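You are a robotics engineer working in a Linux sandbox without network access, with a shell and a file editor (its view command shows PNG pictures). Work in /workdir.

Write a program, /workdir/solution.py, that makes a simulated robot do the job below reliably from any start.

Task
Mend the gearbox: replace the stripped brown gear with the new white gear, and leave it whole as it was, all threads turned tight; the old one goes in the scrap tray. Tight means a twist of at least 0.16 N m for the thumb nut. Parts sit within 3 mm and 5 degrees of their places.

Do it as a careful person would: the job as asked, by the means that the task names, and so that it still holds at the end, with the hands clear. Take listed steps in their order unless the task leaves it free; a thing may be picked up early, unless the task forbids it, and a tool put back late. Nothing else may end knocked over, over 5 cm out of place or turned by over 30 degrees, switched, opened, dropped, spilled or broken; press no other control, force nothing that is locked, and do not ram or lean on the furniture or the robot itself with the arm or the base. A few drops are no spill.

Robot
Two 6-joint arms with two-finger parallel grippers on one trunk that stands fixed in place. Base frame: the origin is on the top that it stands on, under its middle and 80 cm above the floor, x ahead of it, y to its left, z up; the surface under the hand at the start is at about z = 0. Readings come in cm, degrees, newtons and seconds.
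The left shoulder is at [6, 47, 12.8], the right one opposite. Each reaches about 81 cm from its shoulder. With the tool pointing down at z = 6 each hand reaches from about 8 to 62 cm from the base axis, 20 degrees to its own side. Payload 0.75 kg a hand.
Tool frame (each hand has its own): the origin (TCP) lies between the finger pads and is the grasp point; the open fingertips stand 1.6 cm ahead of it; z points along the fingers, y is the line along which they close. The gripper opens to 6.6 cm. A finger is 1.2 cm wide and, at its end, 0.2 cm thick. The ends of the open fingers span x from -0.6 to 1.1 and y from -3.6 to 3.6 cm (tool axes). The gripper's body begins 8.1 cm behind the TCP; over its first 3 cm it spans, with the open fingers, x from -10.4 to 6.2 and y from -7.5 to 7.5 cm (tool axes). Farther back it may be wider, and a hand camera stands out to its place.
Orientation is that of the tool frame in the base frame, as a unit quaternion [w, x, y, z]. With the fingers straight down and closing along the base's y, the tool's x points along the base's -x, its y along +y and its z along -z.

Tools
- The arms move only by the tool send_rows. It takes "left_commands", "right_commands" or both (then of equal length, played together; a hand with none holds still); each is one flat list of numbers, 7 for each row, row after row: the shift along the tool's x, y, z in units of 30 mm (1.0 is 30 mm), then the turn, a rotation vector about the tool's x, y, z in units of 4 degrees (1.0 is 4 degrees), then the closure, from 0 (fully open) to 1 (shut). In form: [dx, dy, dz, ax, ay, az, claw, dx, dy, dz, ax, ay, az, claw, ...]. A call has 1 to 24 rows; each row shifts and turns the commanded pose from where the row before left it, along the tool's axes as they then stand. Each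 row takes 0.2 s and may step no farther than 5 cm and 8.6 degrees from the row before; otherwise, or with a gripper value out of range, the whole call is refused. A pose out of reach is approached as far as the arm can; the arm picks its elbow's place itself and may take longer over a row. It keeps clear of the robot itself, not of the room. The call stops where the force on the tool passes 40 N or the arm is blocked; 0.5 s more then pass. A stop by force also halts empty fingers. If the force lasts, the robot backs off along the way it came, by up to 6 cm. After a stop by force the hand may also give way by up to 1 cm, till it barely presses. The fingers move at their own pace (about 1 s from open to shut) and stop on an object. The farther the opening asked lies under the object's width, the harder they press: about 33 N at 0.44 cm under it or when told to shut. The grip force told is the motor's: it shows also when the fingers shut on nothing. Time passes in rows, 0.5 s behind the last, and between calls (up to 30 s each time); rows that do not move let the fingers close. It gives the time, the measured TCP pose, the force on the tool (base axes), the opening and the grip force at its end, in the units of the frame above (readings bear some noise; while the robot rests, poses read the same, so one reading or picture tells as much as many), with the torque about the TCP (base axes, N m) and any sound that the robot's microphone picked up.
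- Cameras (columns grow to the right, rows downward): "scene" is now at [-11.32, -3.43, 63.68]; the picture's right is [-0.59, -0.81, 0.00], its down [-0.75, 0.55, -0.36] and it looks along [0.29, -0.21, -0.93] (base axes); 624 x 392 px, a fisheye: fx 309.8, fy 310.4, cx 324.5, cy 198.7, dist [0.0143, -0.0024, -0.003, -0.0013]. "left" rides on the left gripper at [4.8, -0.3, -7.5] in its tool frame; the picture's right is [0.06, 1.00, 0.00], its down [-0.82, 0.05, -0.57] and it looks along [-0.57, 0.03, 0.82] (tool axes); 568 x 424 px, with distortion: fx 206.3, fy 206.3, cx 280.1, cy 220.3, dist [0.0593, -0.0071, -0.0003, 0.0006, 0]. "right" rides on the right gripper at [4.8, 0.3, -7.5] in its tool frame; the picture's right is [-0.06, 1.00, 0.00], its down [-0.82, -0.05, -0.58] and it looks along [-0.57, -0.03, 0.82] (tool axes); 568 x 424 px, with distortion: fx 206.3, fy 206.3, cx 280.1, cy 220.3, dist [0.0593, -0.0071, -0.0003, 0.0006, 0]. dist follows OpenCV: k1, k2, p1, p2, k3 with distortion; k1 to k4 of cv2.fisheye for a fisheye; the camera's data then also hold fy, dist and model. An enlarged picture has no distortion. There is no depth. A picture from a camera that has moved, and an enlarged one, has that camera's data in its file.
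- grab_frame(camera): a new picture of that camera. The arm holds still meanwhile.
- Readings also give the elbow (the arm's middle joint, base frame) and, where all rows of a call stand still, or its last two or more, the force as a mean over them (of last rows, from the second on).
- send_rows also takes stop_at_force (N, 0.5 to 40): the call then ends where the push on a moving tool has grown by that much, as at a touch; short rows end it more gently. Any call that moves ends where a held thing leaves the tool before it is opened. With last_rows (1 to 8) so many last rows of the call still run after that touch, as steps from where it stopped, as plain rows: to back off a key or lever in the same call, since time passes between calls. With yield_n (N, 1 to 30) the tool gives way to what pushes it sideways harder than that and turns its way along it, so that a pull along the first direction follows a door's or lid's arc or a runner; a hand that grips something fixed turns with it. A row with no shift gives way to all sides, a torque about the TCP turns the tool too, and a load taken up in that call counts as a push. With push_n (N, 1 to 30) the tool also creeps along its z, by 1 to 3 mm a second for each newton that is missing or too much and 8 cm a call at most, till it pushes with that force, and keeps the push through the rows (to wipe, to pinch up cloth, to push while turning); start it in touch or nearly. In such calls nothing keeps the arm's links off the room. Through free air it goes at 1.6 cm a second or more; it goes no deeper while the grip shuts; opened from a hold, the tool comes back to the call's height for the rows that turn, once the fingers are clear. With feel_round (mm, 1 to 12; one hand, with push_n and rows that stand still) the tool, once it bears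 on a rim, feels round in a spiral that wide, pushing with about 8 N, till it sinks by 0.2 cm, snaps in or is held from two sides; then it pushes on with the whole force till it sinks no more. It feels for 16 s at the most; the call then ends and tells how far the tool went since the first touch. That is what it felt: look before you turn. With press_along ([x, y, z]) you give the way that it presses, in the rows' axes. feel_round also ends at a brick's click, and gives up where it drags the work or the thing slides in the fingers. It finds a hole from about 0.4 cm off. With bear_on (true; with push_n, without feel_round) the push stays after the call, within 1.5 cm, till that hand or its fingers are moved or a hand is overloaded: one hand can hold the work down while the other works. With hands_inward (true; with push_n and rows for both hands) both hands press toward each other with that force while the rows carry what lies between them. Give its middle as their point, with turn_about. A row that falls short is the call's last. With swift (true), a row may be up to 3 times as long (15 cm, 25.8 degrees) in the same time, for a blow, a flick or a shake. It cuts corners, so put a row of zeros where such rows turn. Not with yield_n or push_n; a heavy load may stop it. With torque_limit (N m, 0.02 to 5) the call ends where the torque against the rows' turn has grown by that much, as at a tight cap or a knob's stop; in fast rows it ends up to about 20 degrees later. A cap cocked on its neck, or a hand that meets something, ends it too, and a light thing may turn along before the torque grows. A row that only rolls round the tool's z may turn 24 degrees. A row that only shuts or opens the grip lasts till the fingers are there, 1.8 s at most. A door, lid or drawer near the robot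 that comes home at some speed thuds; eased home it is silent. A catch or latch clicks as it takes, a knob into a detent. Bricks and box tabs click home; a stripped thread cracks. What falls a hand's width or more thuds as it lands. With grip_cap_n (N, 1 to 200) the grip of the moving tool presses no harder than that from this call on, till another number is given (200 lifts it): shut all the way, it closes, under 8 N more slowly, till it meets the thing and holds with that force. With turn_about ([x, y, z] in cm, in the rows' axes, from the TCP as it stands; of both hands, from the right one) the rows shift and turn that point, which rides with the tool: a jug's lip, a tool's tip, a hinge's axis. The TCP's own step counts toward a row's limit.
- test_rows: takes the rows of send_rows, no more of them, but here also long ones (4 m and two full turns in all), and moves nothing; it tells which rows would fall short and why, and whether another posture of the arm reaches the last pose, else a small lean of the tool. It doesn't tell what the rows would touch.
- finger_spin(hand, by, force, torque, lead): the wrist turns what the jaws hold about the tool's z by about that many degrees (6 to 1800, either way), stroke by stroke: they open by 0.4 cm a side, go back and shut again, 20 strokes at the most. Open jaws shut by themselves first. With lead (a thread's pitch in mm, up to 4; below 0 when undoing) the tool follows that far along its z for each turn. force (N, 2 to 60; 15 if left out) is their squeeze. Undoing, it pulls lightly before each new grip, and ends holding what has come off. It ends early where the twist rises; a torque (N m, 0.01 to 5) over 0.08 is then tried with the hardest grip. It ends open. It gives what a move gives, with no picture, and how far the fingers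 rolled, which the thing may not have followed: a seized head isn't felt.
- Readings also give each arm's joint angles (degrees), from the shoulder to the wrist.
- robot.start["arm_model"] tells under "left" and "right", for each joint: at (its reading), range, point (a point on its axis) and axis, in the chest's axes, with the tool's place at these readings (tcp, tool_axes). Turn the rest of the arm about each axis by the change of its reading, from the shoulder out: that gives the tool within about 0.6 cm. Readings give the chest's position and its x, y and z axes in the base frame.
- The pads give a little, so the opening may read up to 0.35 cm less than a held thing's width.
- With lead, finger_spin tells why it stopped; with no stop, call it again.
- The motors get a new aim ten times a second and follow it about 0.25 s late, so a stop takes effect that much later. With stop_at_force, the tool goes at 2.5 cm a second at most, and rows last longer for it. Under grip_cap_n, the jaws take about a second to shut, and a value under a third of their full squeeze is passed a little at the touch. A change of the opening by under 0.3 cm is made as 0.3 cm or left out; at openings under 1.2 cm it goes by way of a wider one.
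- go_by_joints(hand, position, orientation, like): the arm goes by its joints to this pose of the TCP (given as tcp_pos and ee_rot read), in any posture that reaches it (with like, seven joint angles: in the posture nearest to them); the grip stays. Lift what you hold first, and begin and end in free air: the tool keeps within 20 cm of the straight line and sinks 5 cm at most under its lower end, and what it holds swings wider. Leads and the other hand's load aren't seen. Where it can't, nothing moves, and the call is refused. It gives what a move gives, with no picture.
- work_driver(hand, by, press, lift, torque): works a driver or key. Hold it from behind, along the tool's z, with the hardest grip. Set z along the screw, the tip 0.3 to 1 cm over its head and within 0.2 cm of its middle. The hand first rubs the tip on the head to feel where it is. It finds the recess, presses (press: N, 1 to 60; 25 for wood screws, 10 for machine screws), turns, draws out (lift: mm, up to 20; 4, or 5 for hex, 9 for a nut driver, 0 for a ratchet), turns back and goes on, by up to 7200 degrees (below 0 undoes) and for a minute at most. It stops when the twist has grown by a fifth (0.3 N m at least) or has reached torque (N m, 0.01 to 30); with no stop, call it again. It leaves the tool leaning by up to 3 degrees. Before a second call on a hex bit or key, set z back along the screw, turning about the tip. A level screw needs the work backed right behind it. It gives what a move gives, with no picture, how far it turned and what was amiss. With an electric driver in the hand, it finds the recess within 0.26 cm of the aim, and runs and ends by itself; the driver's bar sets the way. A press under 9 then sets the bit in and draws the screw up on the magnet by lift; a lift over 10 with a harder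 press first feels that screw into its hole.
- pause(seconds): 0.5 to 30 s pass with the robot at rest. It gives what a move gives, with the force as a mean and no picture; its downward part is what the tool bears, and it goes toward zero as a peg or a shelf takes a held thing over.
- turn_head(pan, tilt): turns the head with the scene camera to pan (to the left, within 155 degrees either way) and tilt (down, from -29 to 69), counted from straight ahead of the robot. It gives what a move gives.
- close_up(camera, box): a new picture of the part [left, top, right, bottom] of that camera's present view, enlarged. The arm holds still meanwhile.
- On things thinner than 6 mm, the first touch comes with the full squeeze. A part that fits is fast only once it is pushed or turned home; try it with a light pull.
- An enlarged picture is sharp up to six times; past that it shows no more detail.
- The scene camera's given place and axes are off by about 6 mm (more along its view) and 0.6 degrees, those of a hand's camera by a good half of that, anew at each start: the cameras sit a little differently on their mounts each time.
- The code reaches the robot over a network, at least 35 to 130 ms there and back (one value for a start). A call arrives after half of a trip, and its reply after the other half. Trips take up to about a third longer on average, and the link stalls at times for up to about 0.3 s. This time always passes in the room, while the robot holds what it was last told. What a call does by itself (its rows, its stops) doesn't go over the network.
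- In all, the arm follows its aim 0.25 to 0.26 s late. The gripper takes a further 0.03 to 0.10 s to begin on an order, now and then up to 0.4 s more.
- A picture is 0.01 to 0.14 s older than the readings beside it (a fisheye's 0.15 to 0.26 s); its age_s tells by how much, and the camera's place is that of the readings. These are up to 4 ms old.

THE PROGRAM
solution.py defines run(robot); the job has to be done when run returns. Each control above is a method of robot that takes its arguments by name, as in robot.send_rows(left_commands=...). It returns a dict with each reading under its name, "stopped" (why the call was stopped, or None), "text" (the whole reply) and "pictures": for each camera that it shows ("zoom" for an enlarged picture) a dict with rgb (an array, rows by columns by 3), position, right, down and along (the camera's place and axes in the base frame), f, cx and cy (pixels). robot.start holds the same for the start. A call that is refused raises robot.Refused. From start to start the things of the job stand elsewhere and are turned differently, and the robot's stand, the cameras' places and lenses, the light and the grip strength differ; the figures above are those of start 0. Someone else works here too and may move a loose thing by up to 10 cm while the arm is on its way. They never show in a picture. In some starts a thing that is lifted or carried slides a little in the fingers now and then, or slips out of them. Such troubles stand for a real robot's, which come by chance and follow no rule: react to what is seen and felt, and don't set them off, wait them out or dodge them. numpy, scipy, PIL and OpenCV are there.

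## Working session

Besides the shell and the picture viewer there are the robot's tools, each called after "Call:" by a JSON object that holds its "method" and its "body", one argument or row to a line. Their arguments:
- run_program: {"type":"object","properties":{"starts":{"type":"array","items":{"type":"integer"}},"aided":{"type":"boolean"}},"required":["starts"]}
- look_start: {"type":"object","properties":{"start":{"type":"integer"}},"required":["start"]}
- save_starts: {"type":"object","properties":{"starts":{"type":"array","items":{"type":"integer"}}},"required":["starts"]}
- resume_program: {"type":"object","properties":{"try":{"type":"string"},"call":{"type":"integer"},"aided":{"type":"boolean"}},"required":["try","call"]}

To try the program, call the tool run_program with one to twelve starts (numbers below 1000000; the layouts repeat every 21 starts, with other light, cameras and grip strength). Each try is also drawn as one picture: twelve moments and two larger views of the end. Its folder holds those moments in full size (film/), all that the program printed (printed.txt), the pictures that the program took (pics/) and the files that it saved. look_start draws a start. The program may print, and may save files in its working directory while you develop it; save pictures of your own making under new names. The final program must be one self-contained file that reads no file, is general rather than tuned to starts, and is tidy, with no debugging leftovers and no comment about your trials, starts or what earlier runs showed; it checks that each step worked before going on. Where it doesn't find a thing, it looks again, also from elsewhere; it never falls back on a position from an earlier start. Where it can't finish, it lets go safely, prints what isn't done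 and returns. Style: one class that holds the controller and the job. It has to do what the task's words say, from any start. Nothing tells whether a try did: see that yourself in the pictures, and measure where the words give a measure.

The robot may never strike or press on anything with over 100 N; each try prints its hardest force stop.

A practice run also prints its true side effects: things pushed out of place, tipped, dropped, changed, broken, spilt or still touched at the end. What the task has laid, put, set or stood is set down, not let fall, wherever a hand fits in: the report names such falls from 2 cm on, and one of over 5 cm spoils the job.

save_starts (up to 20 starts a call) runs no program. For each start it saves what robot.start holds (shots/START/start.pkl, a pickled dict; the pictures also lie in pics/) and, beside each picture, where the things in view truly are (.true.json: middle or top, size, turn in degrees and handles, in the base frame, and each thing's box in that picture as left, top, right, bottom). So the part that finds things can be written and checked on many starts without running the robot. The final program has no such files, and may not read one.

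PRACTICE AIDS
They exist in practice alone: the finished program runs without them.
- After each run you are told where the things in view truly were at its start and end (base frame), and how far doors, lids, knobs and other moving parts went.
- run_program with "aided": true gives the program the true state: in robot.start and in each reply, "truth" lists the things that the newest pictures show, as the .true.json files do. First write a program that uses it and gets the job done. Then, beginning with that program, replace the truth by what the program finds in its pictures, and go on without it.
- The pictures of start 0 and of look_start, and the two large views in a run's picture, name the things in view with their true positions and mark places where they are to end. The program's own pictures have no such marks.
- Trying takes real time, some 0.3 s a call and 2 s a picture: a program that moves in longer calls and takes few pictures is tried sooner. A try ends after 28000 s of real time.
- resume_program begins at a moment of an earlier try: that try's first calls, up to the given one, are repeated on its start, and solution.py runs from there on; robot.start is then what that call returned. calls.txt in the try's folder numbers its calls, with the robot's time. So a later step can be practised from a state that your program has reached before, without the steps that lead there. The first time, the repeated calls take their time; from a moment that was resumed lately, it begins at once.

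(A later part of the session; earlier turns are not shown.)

```bash
cd /workdir; ls; ls dev runs; cat dev/core.py
```

```text
dev
list.py
pics
runs
shots
solution.py
start0
dev:
base.py
core.py
dbg.py
e1.py
e2.py
e3.py
e4.py
e5.py
e6.py
fit0.py
kin.py
last.sh
mont.py
mounts.pkl
res.pkl
survey.pkl
t1.py
t2.py
t3.py
t4.py
t5.py
t6.py
t7.py
vis0.py
x.py

runs:
003_start0
004_start0
005_start1
005_start13
005_start18
005_start8
006_start25
006_start26
006_start33
006_start36
006_start39
007_start0
008_start0
import cv2
import numpy as np
from scipy.spatial.transform import Rotation

inv = np.linalg.inv
DEG = np.pi / 180
SIDE = {"left": 1, "right": -1}


def frame(rotation=None, position=(0, 0, 0)):
    pose = np.eye(4)
    if rotation is not None:
        pose[:3, :3] = rotation
    pose[:3, 3] = position
    return pose


def motion(step):
    """Pose of a small motion given as shift and rotation vector."""
    return frame(cv2.Rodrigues(np.array(step[3:], float))[0], step[:3])


def step_of(pose):
    return np.r_[pose[:3, 3], Rotation.from_matrix(pose[:3, :3]).as_rotvec()]


def upright(x, y, z, yaw=0.0):
    return motion([x, y, z, 0, 0, yaw])


def pointing_down(x, y, z, yaw):
    return upright(x, y, z, yaw) @ np.diag([-1.0, 1, -1, 1])


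def yaw_of(pose):
    return np.arctan2(-pose[0, 1], pose[1, 1])


def wrap(angle, period=2 * np.pi):
    return (angle + period / 2) % period - period / 2


def carry(pose, points):
    return np.asarray(points) @ pose[:3, :3].T + pose[:3, 3]


def camera_pose(pic):
    axes = np.column_stack([pic["right"], pic["down"], pic["along"]])
    return frame(Rotation.from_matrix(axes).as_matrix(), pic["position"])


def project(pic, points):
    """Pixels of points given in the camera's frame."""
    xy = points[..., :2] / np.maximum(points[..., 2:], 1e-3)
    k = pic.get("dist")
    if pic.get("model") == "fisheye":
        r = np.linalg.norm(points[..., :2], axis=-1, keepdims=True) + 1e-9
        angle = np.arctan2(r, points[..., 2:])
        xy = points[..., :2] / r * angle * np.polyval([*k[::-1], 1], angle ** 2)
    elif k is not None:
        x, y = np.moveaxis(xy, -1, 0)
        r2 = np.minimum(x * x + y * y, 6)
        gain = np.polyval([k[4], k[1], k[0], 1], r2)
        xy = np.stack([x * gain + 2 * k[2] * x * y + k[3] * (r2 + 2 * x * x),
                       y * gain + 2 * k[3] * x * y + k[2] * (r2 + 2 * y * y)], -1)
    return xy * [pic["f"], pic.get("fy", pic["f"])] + [pic["cx"], pic["cy"]]


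def sample(image, pixels):
    return cv2.remap(image, pixels.astype(np.float32), None, cv2.INTER_LINEAR, borderMode=cv2.BORDER_REPLICATE)


def rim(x, a, b, r, step):
    """Points and outward normals round a rounded rectangle with half sides a and b."""
    points, normals = [], []
    for i, corner in enumerate(np.array([(1, 1), (-1, 1), (-1, -1), (1, -1)]) * [a - r, b - r]):
        n = int(np.ceil(2.4 * r / step))
        angle = (i + (np.arange(n) + 0.5) / max(n, 1)) * np.pi / 2
        out = np.column_stack([np.cos(angle), np.sin(angle)])
        side = np.round([-np.sin(i * np.pi / 2), np.cos(i * np.pi / 2)])
        length = 2 * ((b if i % 2 else a) - r)
        n = int(length / step)
        points += [corner + r * out, corner + r * side + np.outer(np.arange(n) + 0.5, [-side[1], side[0]]) * length / max(n, 1)]
        normals += [out, np.tile(side, (n, 1))]
    return np.vstack(points) + [x, 0], np.vstack(normals)


def edge(outline, z, sign, facing=0):
    """Edge samples: point, tangent, sign of the outward step in brightness, and the
    side that shows (1 toward the eye, -1 away from it, 0 both)."""
    points, normals = outline
    one = np.ones(len(points))
    return np.column_stack([points, z * one, -normals[:, 1], normals[:, 0], 0 * one, sign * one, facing * one])


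def disc(x, r, step=0.15):
    return rim(x, r, r, r, step)


def hides(solids, points, eye):
    """Which points are hidden from the eye by solids (x, a, b, r, bottom, top)."""
    hidden = np.zeros(len(points), bool)
    ray = eye - points
    for x, a, b, r, bottom, top in solids:
        near, far = (np.clip((z - points[:, 2]) / ray[:, 2], 0, 1) for z in (bottom, top))
        t = near[:, None] + (far - near)[:, None] * np.linspace(0, 1, 9)
        q = np.abs(points[:, None, :2] + t[..., None] * ray[:, None, :2] - [x, 0]) - [a - r, b - r]
        distance = np.linalg.norm(np.maximum(q, 0), axis=2) + np.minimum(q.max(2), 0) - r
        hidden |= (distance.min(1) < 0.1) & (far > 1e-3)
    return hidden


def fingers_hide(points, eye, opening):
    hidden = np.zeros(len(points), bool)
    for back in np.linspace(-0.2, 7, 25):
        t = (1.6 - back - eye[2]) / (points[:, 2] - eye[2])
        x, y, _ = (eye + (points - eye) * t[:, None]).T
        out = abs(y) - opening / 2
        hidden |= ((t > 0) & (t < 1) & (out > -0.2) & (out < 0.5 + 0.45 * back)
                   & (x > -0.3 - 0.2 * back) & (x < 1.2 + 0.25 * back))
    return hidden


def finger_edges(opening):
    rows = []
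    for s in (1, -1):
        near, far = np.array([[0.96, s * opening / 2, 1.6], [-0.06, s * opening / 2, 1.6]])
        for start, run, way, spots in (
                (near + [0, s * 0.085, 0], np.array([0.25, s * 0.272, -1]), -s, np.linspace(0.15, 0.9, 9)),
                (far, near - far, -s, np.linspace(0.15, 0.85, 8)),
                (far, np.array([-0.166, 0, -1]), s, np.linspace(0.15, 2.5, 16))):
            rows += [[*(start + t * run), *(way * run), 1, 0] for t in spots]
    return np.array(rows)


def brightness(pic, blur):
    grey = pic["rgb"].astype(np.float32).mean(2) / 255 + 0.02
    return cv2.GaussianBlur(grey, (0, 0), blur)


def on_picture(pic, view, edges):
    """Pixels of the edge samples and their outward normals in the picture."""
    pixels = project(pic, carry(view, edges[:, :3]))
    along = project(pic, carry(view, edges[:, :3] + 0.01 * edges[:, 3:6])) - pixels
    along /= np.linalg.norm(along, axis=1, keepdims=True) + 1e-12
    return pixels, along[:, ::-1] * [-1, 1]


def inside(pic, pixels, margin=7):
    size = np.array(pic["rgb"].shape[1::-1])
    return ((pixels > margin) & (pixels < size - margin)).all(-1)


def nearest_edges(grey, pixels, normals, signs, reach, least):
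    """Offsets along the normals to the clearest steps in brightness, and which are clear."""
    offsets = np.arange(-reach - 1.5, reach + 1.51, 0.5)
    profile = sample(grey, pixels[:, None] + offsets[:, None] * normals[:, None])
    rise = profile[:, 2:] - profile[:, :-2]
    rise = np.where(signs[:, None] == 0, abs(rise), rise * signs[:, None])
    before, here, after = rise[:, :-2], rise[:, 1:-1], rise[:, 2:]
    offsets = offsets[2:-2]
    clear = here / np.sqrt(profile[:, 2:-2]) * ((here >= before) & (here >= after))
    best = np.arange(len(pixels)), (np.sqrt(clear.clip(0)) * np.exp(-0.5 * (offsets / reach) ** 2)).argmax(1)
    fraction = (before - after)[best] / np.minimum((before - 2 * here + after)[best], -1e-9)
    return offsets[best[1]] + 0.25 * fraction.clip(-1, 1), clear[best] > least


def contrast(pic, grey, views, edges, gap):
    """For each view, how well the edges lie on steps in brightness of the right sign."""
    normals = on_picture(pic, views[len(views) // 2], edges)[1]
    pixels = project(pic, np.einsum("vij,nj->vni", views[:, :3, :3], edges[:, :3]) + views[:, None, :3, 3])
    rise = np.log(sample(grey, pixels + gap * normals) / sample(grey, pixels - gap * normals))
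    rise = np.where(edges[:, 6] == 0, abs(rise), rise * edges[:, 6])
    return (rise.clip(-0.3, 0.6) * inside(pic, pixels)).mean(1)


def fit_edges(pic, view, step, edges_seen, spread, reaches, least=0.03):
    """Moves a thing's view till its edges lie on the picture's. spread is the covariance
    of the motion expected. Gives the motion, its information, and the share of edges met."""
    grey = brightness(pic, 0.8 if "dist" in pic else 1.1)
    prior = inv(spread)
    information, share = np.zeros((6, 6)), 0.0
    for reach in reaches:
        edges = edges_seen(view @ motion(step))
        if len(edges) < 8:
            return step, information, 0.0
        pixels, normals = on_picture(pic, view @ motion(step), edges)
        offsets, clear = nearest_edges(grey, pixels, normals, edges[:, 6], reach, least)
        goal = (pixels * normals).sum(1) + offsets

        def misses(step):
            return (project(pic, carry(view @ motion(step), edges[:, :3])) * normals).sum(1) - goal

        slope = np.column_stack([(misses(step + d) - misses(step)) / 1e-4 for d in 1e-4 * np.eye(6)])
        for scale in np.geomspace(reach / 2, reach / 4, 5):
            miss = misses(step)
            weight = clear / (1 + (miss / scale) ** 2) ** 2 / (EDGE_NOISE * reach / reaches[-1]) ** 2
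            information = slope.T @ (slope * weight[:, None])
            step = step - np.linalg.solve(information + prior, slope.T @ (weight * miss) + prior @ step)
        share = np.mean(clear & (abs(misses(step)) < 0.5 * reach))
    return step, information, share


EDGE_NOISE = 1.2
FRICTION = np.array([0.28, 0.33, 0.4, 0.15, 0.15, 0.22]) * DEG
JOINTS = [0, 1, 3, 4, 5, 6]
STUDS = (-8.82, 8.82)
AXLES = (-5.43, -1.6, 3.82)


class Core:
    SLOT = {name: slice(6 * i, 6 * i + 6) for i, name in enumerate(
        ["left", "right", "left camera", "right camera", "box", "part"])}

    def __init__(self, robot):
        self.robot = robot
        self.now = dict(robot.start)
        self.offset = {hand: np.zeros(6) for hand in SIDE}
        self.lag = {hand: np.zeros(6) for hand in SIDE}
        self.claw = {hand: 0.0 for hand in SIDE}
        self.pose = {"box": np.eye(4), "part": np.eye(4)}
        self.holder = None
        self.spread = np.eye(36) * 1e-8
        for hand in SIDE:
            self.pose[hand + " camera"] = inv(self.read_pose(hand)) @ camera_pose(robot.start["pictures"][hand])
            self.doubt(hand, np.array([1.5, 1.2, 1.2, 2.2, 2.2, 3]) * DEG)
            self.doubt(hand + " camera", [0.3] * 3 + [0.25 * DEG] * 3)
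        self.given_mount = {hand: self.pose[hand + " camera"].copy() for hand in SIDE}

    def call(self, name, **arguments):
        reply = getattr(self.robot, name)(**arguments)
        self.now.update(reply)
        return reply

    def read_pose(self, hand):
        return frame(Rotation.from_quat(np.roll(self.now[hand + "_ee_rot"], -1)).as_matrix(), self.now[hand + "_tcp_pos"])

    def forward(self, hand, joints):
        """The tool's pose at these joint angles, and its Jacobian."""
        model = self.robot.start["arm_model"][hand]
        pose = frame(position=self.robot.start["chest position"])
        axes, pivots = [], []
        for j, angle in zip(JOINTS, joints):
            axis, point = np.array(model["axis"][j]), np.array(model["point"][j])
            axes.append(pose[:3, :3] @ axis)
            pivots.append(carry(pose, point))
            turn = cv2.Rodrigues(axis / np.linalg.norm(axis) * (angle - model["at"][j] * DEG))[0]
            pose = pose @ frame(turn, point - turn @ point)
        left, _, right = np.linalg.svd(np.transpose(model["tool_axes"]))
        pose = pose @ frame(left @ right, model["tcp"])
        return pose, np.vstack([np.cross(axes, pose[:3, 3] - pivots).T, np.transpose(axes)])

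    def inverse(self, hand, pose, joints):
        """Joint angles near the given ones that bring the tool to the pose."""
        for _ in range(30):
            reached, jacobian = self.forward(hand, joints)
            miss = (reached[:3, :3] @ step_of(inv(reached) @ pose).reshape(2, 3).T).T.ravel()
            step = np.linalg.solve(jacobian, miss)
            joints = joints + step / max(1, 2 * abs(step).max())
            if abs(step).max() < 1e-5:
                break
        return joints

    def joints(self, hand):
        """True joint angles, as far as the calibration knows."""
        read = np.array(self.now[hand + "_joint angles"])[JOINTS] * DEG
        return self.inverse(hand, self.read_pose(hand), read) + self.offset[hand]

    def tool(self, hand):
        return self.forward(hand, self.joints(hand))[0]

    def follow(self, hand, path, **options):
        """Takes the arm through these true joint angles, leading each joint by its friction."""
        start = self.joints(hand)
        last, lag = start, self.lag[hand]
        aim = self.forward(hand, start - self.offset[hand] + lag)[0]
        rows = []
        for joints in path:
            reach = np.hypot(*(self.forward(hand, joints)[0][:2, 3] - [6, 47 * SIDE[hand]]))
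            band = FRICTION * [1, max(1, reach / 18 - 0.8), 1, 1, 1, 1]
            lag = band * np.clip((joints - last) / (0.05 * DEG), -1, 1)
            pose = self.forward(hand, joints - self.offset[hand] + lag)[0]
            rows.append([*(step_of(inv(aim) @ pose) / np.repeat([3, 4 * DEG], 3)), self.claw[hand]])
            aim, last = pose, joints
        for i in range(0, len(rows), 24):
            reply = self.send(hand, rows[i:i + 24], **options)
            if reply["stopped"]:
                return reply
        end = self.joints(hand)
        sliding = (end - start) * np.sign(lag) > 0.1 * DEG
        self.lag[hand] = np.where(sliding, lag, np.clip(lag + last - end, -band, band))
        return reply

    def send(self, hand, rows, **options):
        before = self.joints(hand)
        reply = self.call("send_rows", **{hand + "_commands": np.ravel(rows).tolist()}, **options)
        self.drift(hand, before)
        return reply

    def drift(self, hand, before):
        moved = min(abs(self.joints(hand) - before)[:5].max(), 30 * DEG)
        self.spread[self.SLOT[hand], self.SLOT[hand]] += np.eye(6) * ((0.03 * DEG) ** 2 + 0.002 * DEG * moved)

    def line(self, hand, goal, pace=3.0):
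        """Joint angles along a straight line to the goal, the wrist kept within its range."""
        joints = self.joints(hand)
        start = self.forward(hand, joints)[0]
        turn = wrap(yaw_of(goal) - yaw_of(start))
        ends = [np.arctan2(*(pose[1::-1, 3] - [47 * SIDE[hand], 6])) for pose in (start, goal)]
        roll = joints[5] - self.offset[hand][5] + SIDE[hand] * (turn - wrap(ends[1] - ends[0]))
        turn += SIDE[hand] * (wrap(roll) - roll)
        lean = step_of(inv(upright(0, 0, 0, turn) @ start) @ goal)[3:]
        shift = goal[:3, 3] - start[:3, 3]
        n = int(max(np.linalg.norm(shift) / pace, (abs(turn) + np.linalg.norm(lean)) / (2.2 * min(pace, 3) * DEG))) + 1
        path = []
        for t in np.arange(1, n + 1) / n:
            pose = upright(0, 0, 0, t * turn) @ start @ motion([0, 0, 0, *(t * lean)])
            pose[:3, 3] = start[:3, 3] + t * shift
            joints = self.inverse(hand, pose, joints)
            path.append(joints)
        return path

    def move(self, hand, goal, pace=3.0, **options):
        return self.follow(hand, self.line(hand, goal, pace), **options)

    def settle(self, hand, goal, within=0.04, tries=8):
        for _ in range(tries):
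            joints = self.joints(hand)
            pose, jacobian = self.forward(hand, joints)
            miss = goal[:3, 3] - pose[:3, 3]
            askew = np.linalg.norm(step_of(inv(pose) @ goal)[3:])
            level = abs(miss[2]) < 0.12 and askew < 0.7 * DEG
            self.note("   settle", miss.round(2), round(askew / DEG, 2))
            if level and np.hypot(*miss[:2]) < within:
                return True
            if level and np.hypot(*miss[:2]) < 0.13:
                joints[3:] += np.linalg.solve(jacobian[[0, 1, 5], 3:], [*miss[:2], wrap(yaw_of(goal) - yaw_of(pose))])
                self.follow(hand, [joints])
            else:
                self.move(hand, goal, 1.0)
        return False

    def note(self, *words):
        pass

    def grip(self, hand, opening, **options):
        self.claw[hand] = float(np.clip(1 - opening / 6.6, 0, 1))
        self.send(hand, [[0] * 6 + [self.claw[hand]]], **options)
        return self.now[hand + "_grip_width"]

    def doubt(self, name, sigma):
        slot = self.SLOT[name]
        self.spread[slot, :] = self.spread[:, slot] = 0
        self.spread[slot, slot] = np.diag(np.square(sigma))

    def view(self, hand, name):
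        """Pose of a thing (or of the fingers) in a hand's camera, and how the unknowns move it."""
        tool, jacobian = self.forward(hand, self.joints(hand))
        camera = tool @ self.pose[hand + " camera"]
        held = name == "fingers" or (name == "part" and self.holder == hand)
        thing = tool if name == "fingers" else tool @ self.pose[name] if held else self.pose[name]

        def seen_from_thing(pose):
            turn, place = (inv(thing) @ pose)[:3, :3], (inv(thing) @ pose)[:3, 3]
            return np.block([[turn, np.cross(place, turn.T).T], [0 * turn, turn]])

        slope = np.zeros((6, 36))
        slope[:, self.SLOT[hand + " camera"]] = -seen_from_thing(camera)
        if not held:
            slope[:, self.SLOT[hand]] = -seen_from_thing(frame(position=tool[:3, 3])) @ jacobian
        if name != "fingers":
            slope[:, self.SLOT[name]] = np.eye(6)
        return inv(camera) @ thing, slope

    def learn(self, slope, step, information):
        expected = slope @ self.spread @ slope.T + 1e-10 * np.eye(6)
        gain = self.spread @ slope.T @ inv(expected)
        self.spread -= gain @ (expected - inv(inv(expected) + information)) @ gain.T
        self.spread = (self.spread + self.spread.T) / 2
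        change = gain @ step
        for name, slot in self.SLOT.items():
            if name in SIDE:
                self.offset[name] += change[slot]
            else:
                self.pose[name] = self.pose[name] @ motion(change[slot])

    def picture(self, hand, box=None):
        if box is None:
            return self.call("grab_frame", camera=hand)["pictures"][hand]
        return self.call("close_up", camera=hand, box=[int(v) for v in box])["pictures"]["zoom"]

    def measure(self, hand, pic, name, edges, solids=(), least=0.03, enough=0.5):
        """Fits a thing's edges in a hand's picture and learns from the fit."""
        view, slope = self.view(hand, name)
        mount = self.pose[hand + " camera"]
        opening = self.now[hand + "_grip_width"]
        expected = slope @ self.spread @ slope.T + 1e-10 * np.eye(6)

        def edges_seen(view):
            eye = inv(view)[:3, 3]
            ray = eye - edges[:, :3]
            facing = (ray[:, 0] * edges[:, 4] - ray[:, 1] * edges[:, 3]) / abs(ray[:, 2])
            points = carry(view, edges[:, :3])
            shown = (edges[:, 7] * facing >= 0) & (points[:, 2] > 2) & inside(pic, project(pic, points))
            if name != "fingers":
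                shown &= ~hides(solids, edges[:, :3], eye) & ~fingers_hide(carry(mount, points), mount[:3, 3], opening)
            return edges[shown]

        scale = pic["f"] / np.linalg.norm(view[:3, 3])
        shift = np.zeros(6)
        loose = np.sqrt(max(expected[0, 0], expected[1, 1])) * 3
        seen = edges_seen(view)
        if len(seen) < 8:
            return False
        if loose * scale > 8:
            grid = np.arange(-loose, loose, max(3 / scale, loose / 12))
            turns = np.array([-2, -1, 0, 1, 2]) * np.sqrt(expected[5, 5]) if name == "box" else [0]
            steps = np.array([[x, y, 0, 0, 0, turn] for turn in turns for x in grid for y in grid])
            gap = max(3, 0.8 * (grid[1] - grid[0]) * scale)
            scores = contrast(pic, brightness(pic, gap / 2), np.array([view @ motion(s) for s in steps]), seen, gap)
            shift = steps[scores.argmax()]
        fine = 2.0 if "dist" in pic else 3.0
        reaches = np.geomspace(np.clip(loose * scale, 2 * fine, 14), fine, 5)
        step, information, share = fit_edges(pic, view, shift, edges_seen, expected, reaches, least)
        surprise = float(np.sqrt(step @ np.linalg.solve(expected, step)))
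        self.note("measure", name, len(seen), "share %.2f surprise %.1f" % (share, surprise), (step / np.repeat([1, DEG], 3)).round(2))
        self.shown(pic, view @ motion(step), edges_seen(view @ motion(step)), name)
        if share < enough:
            return False
        self.learn(slope, step, information)
        return True

    def shown(self, *things):
        pass
```

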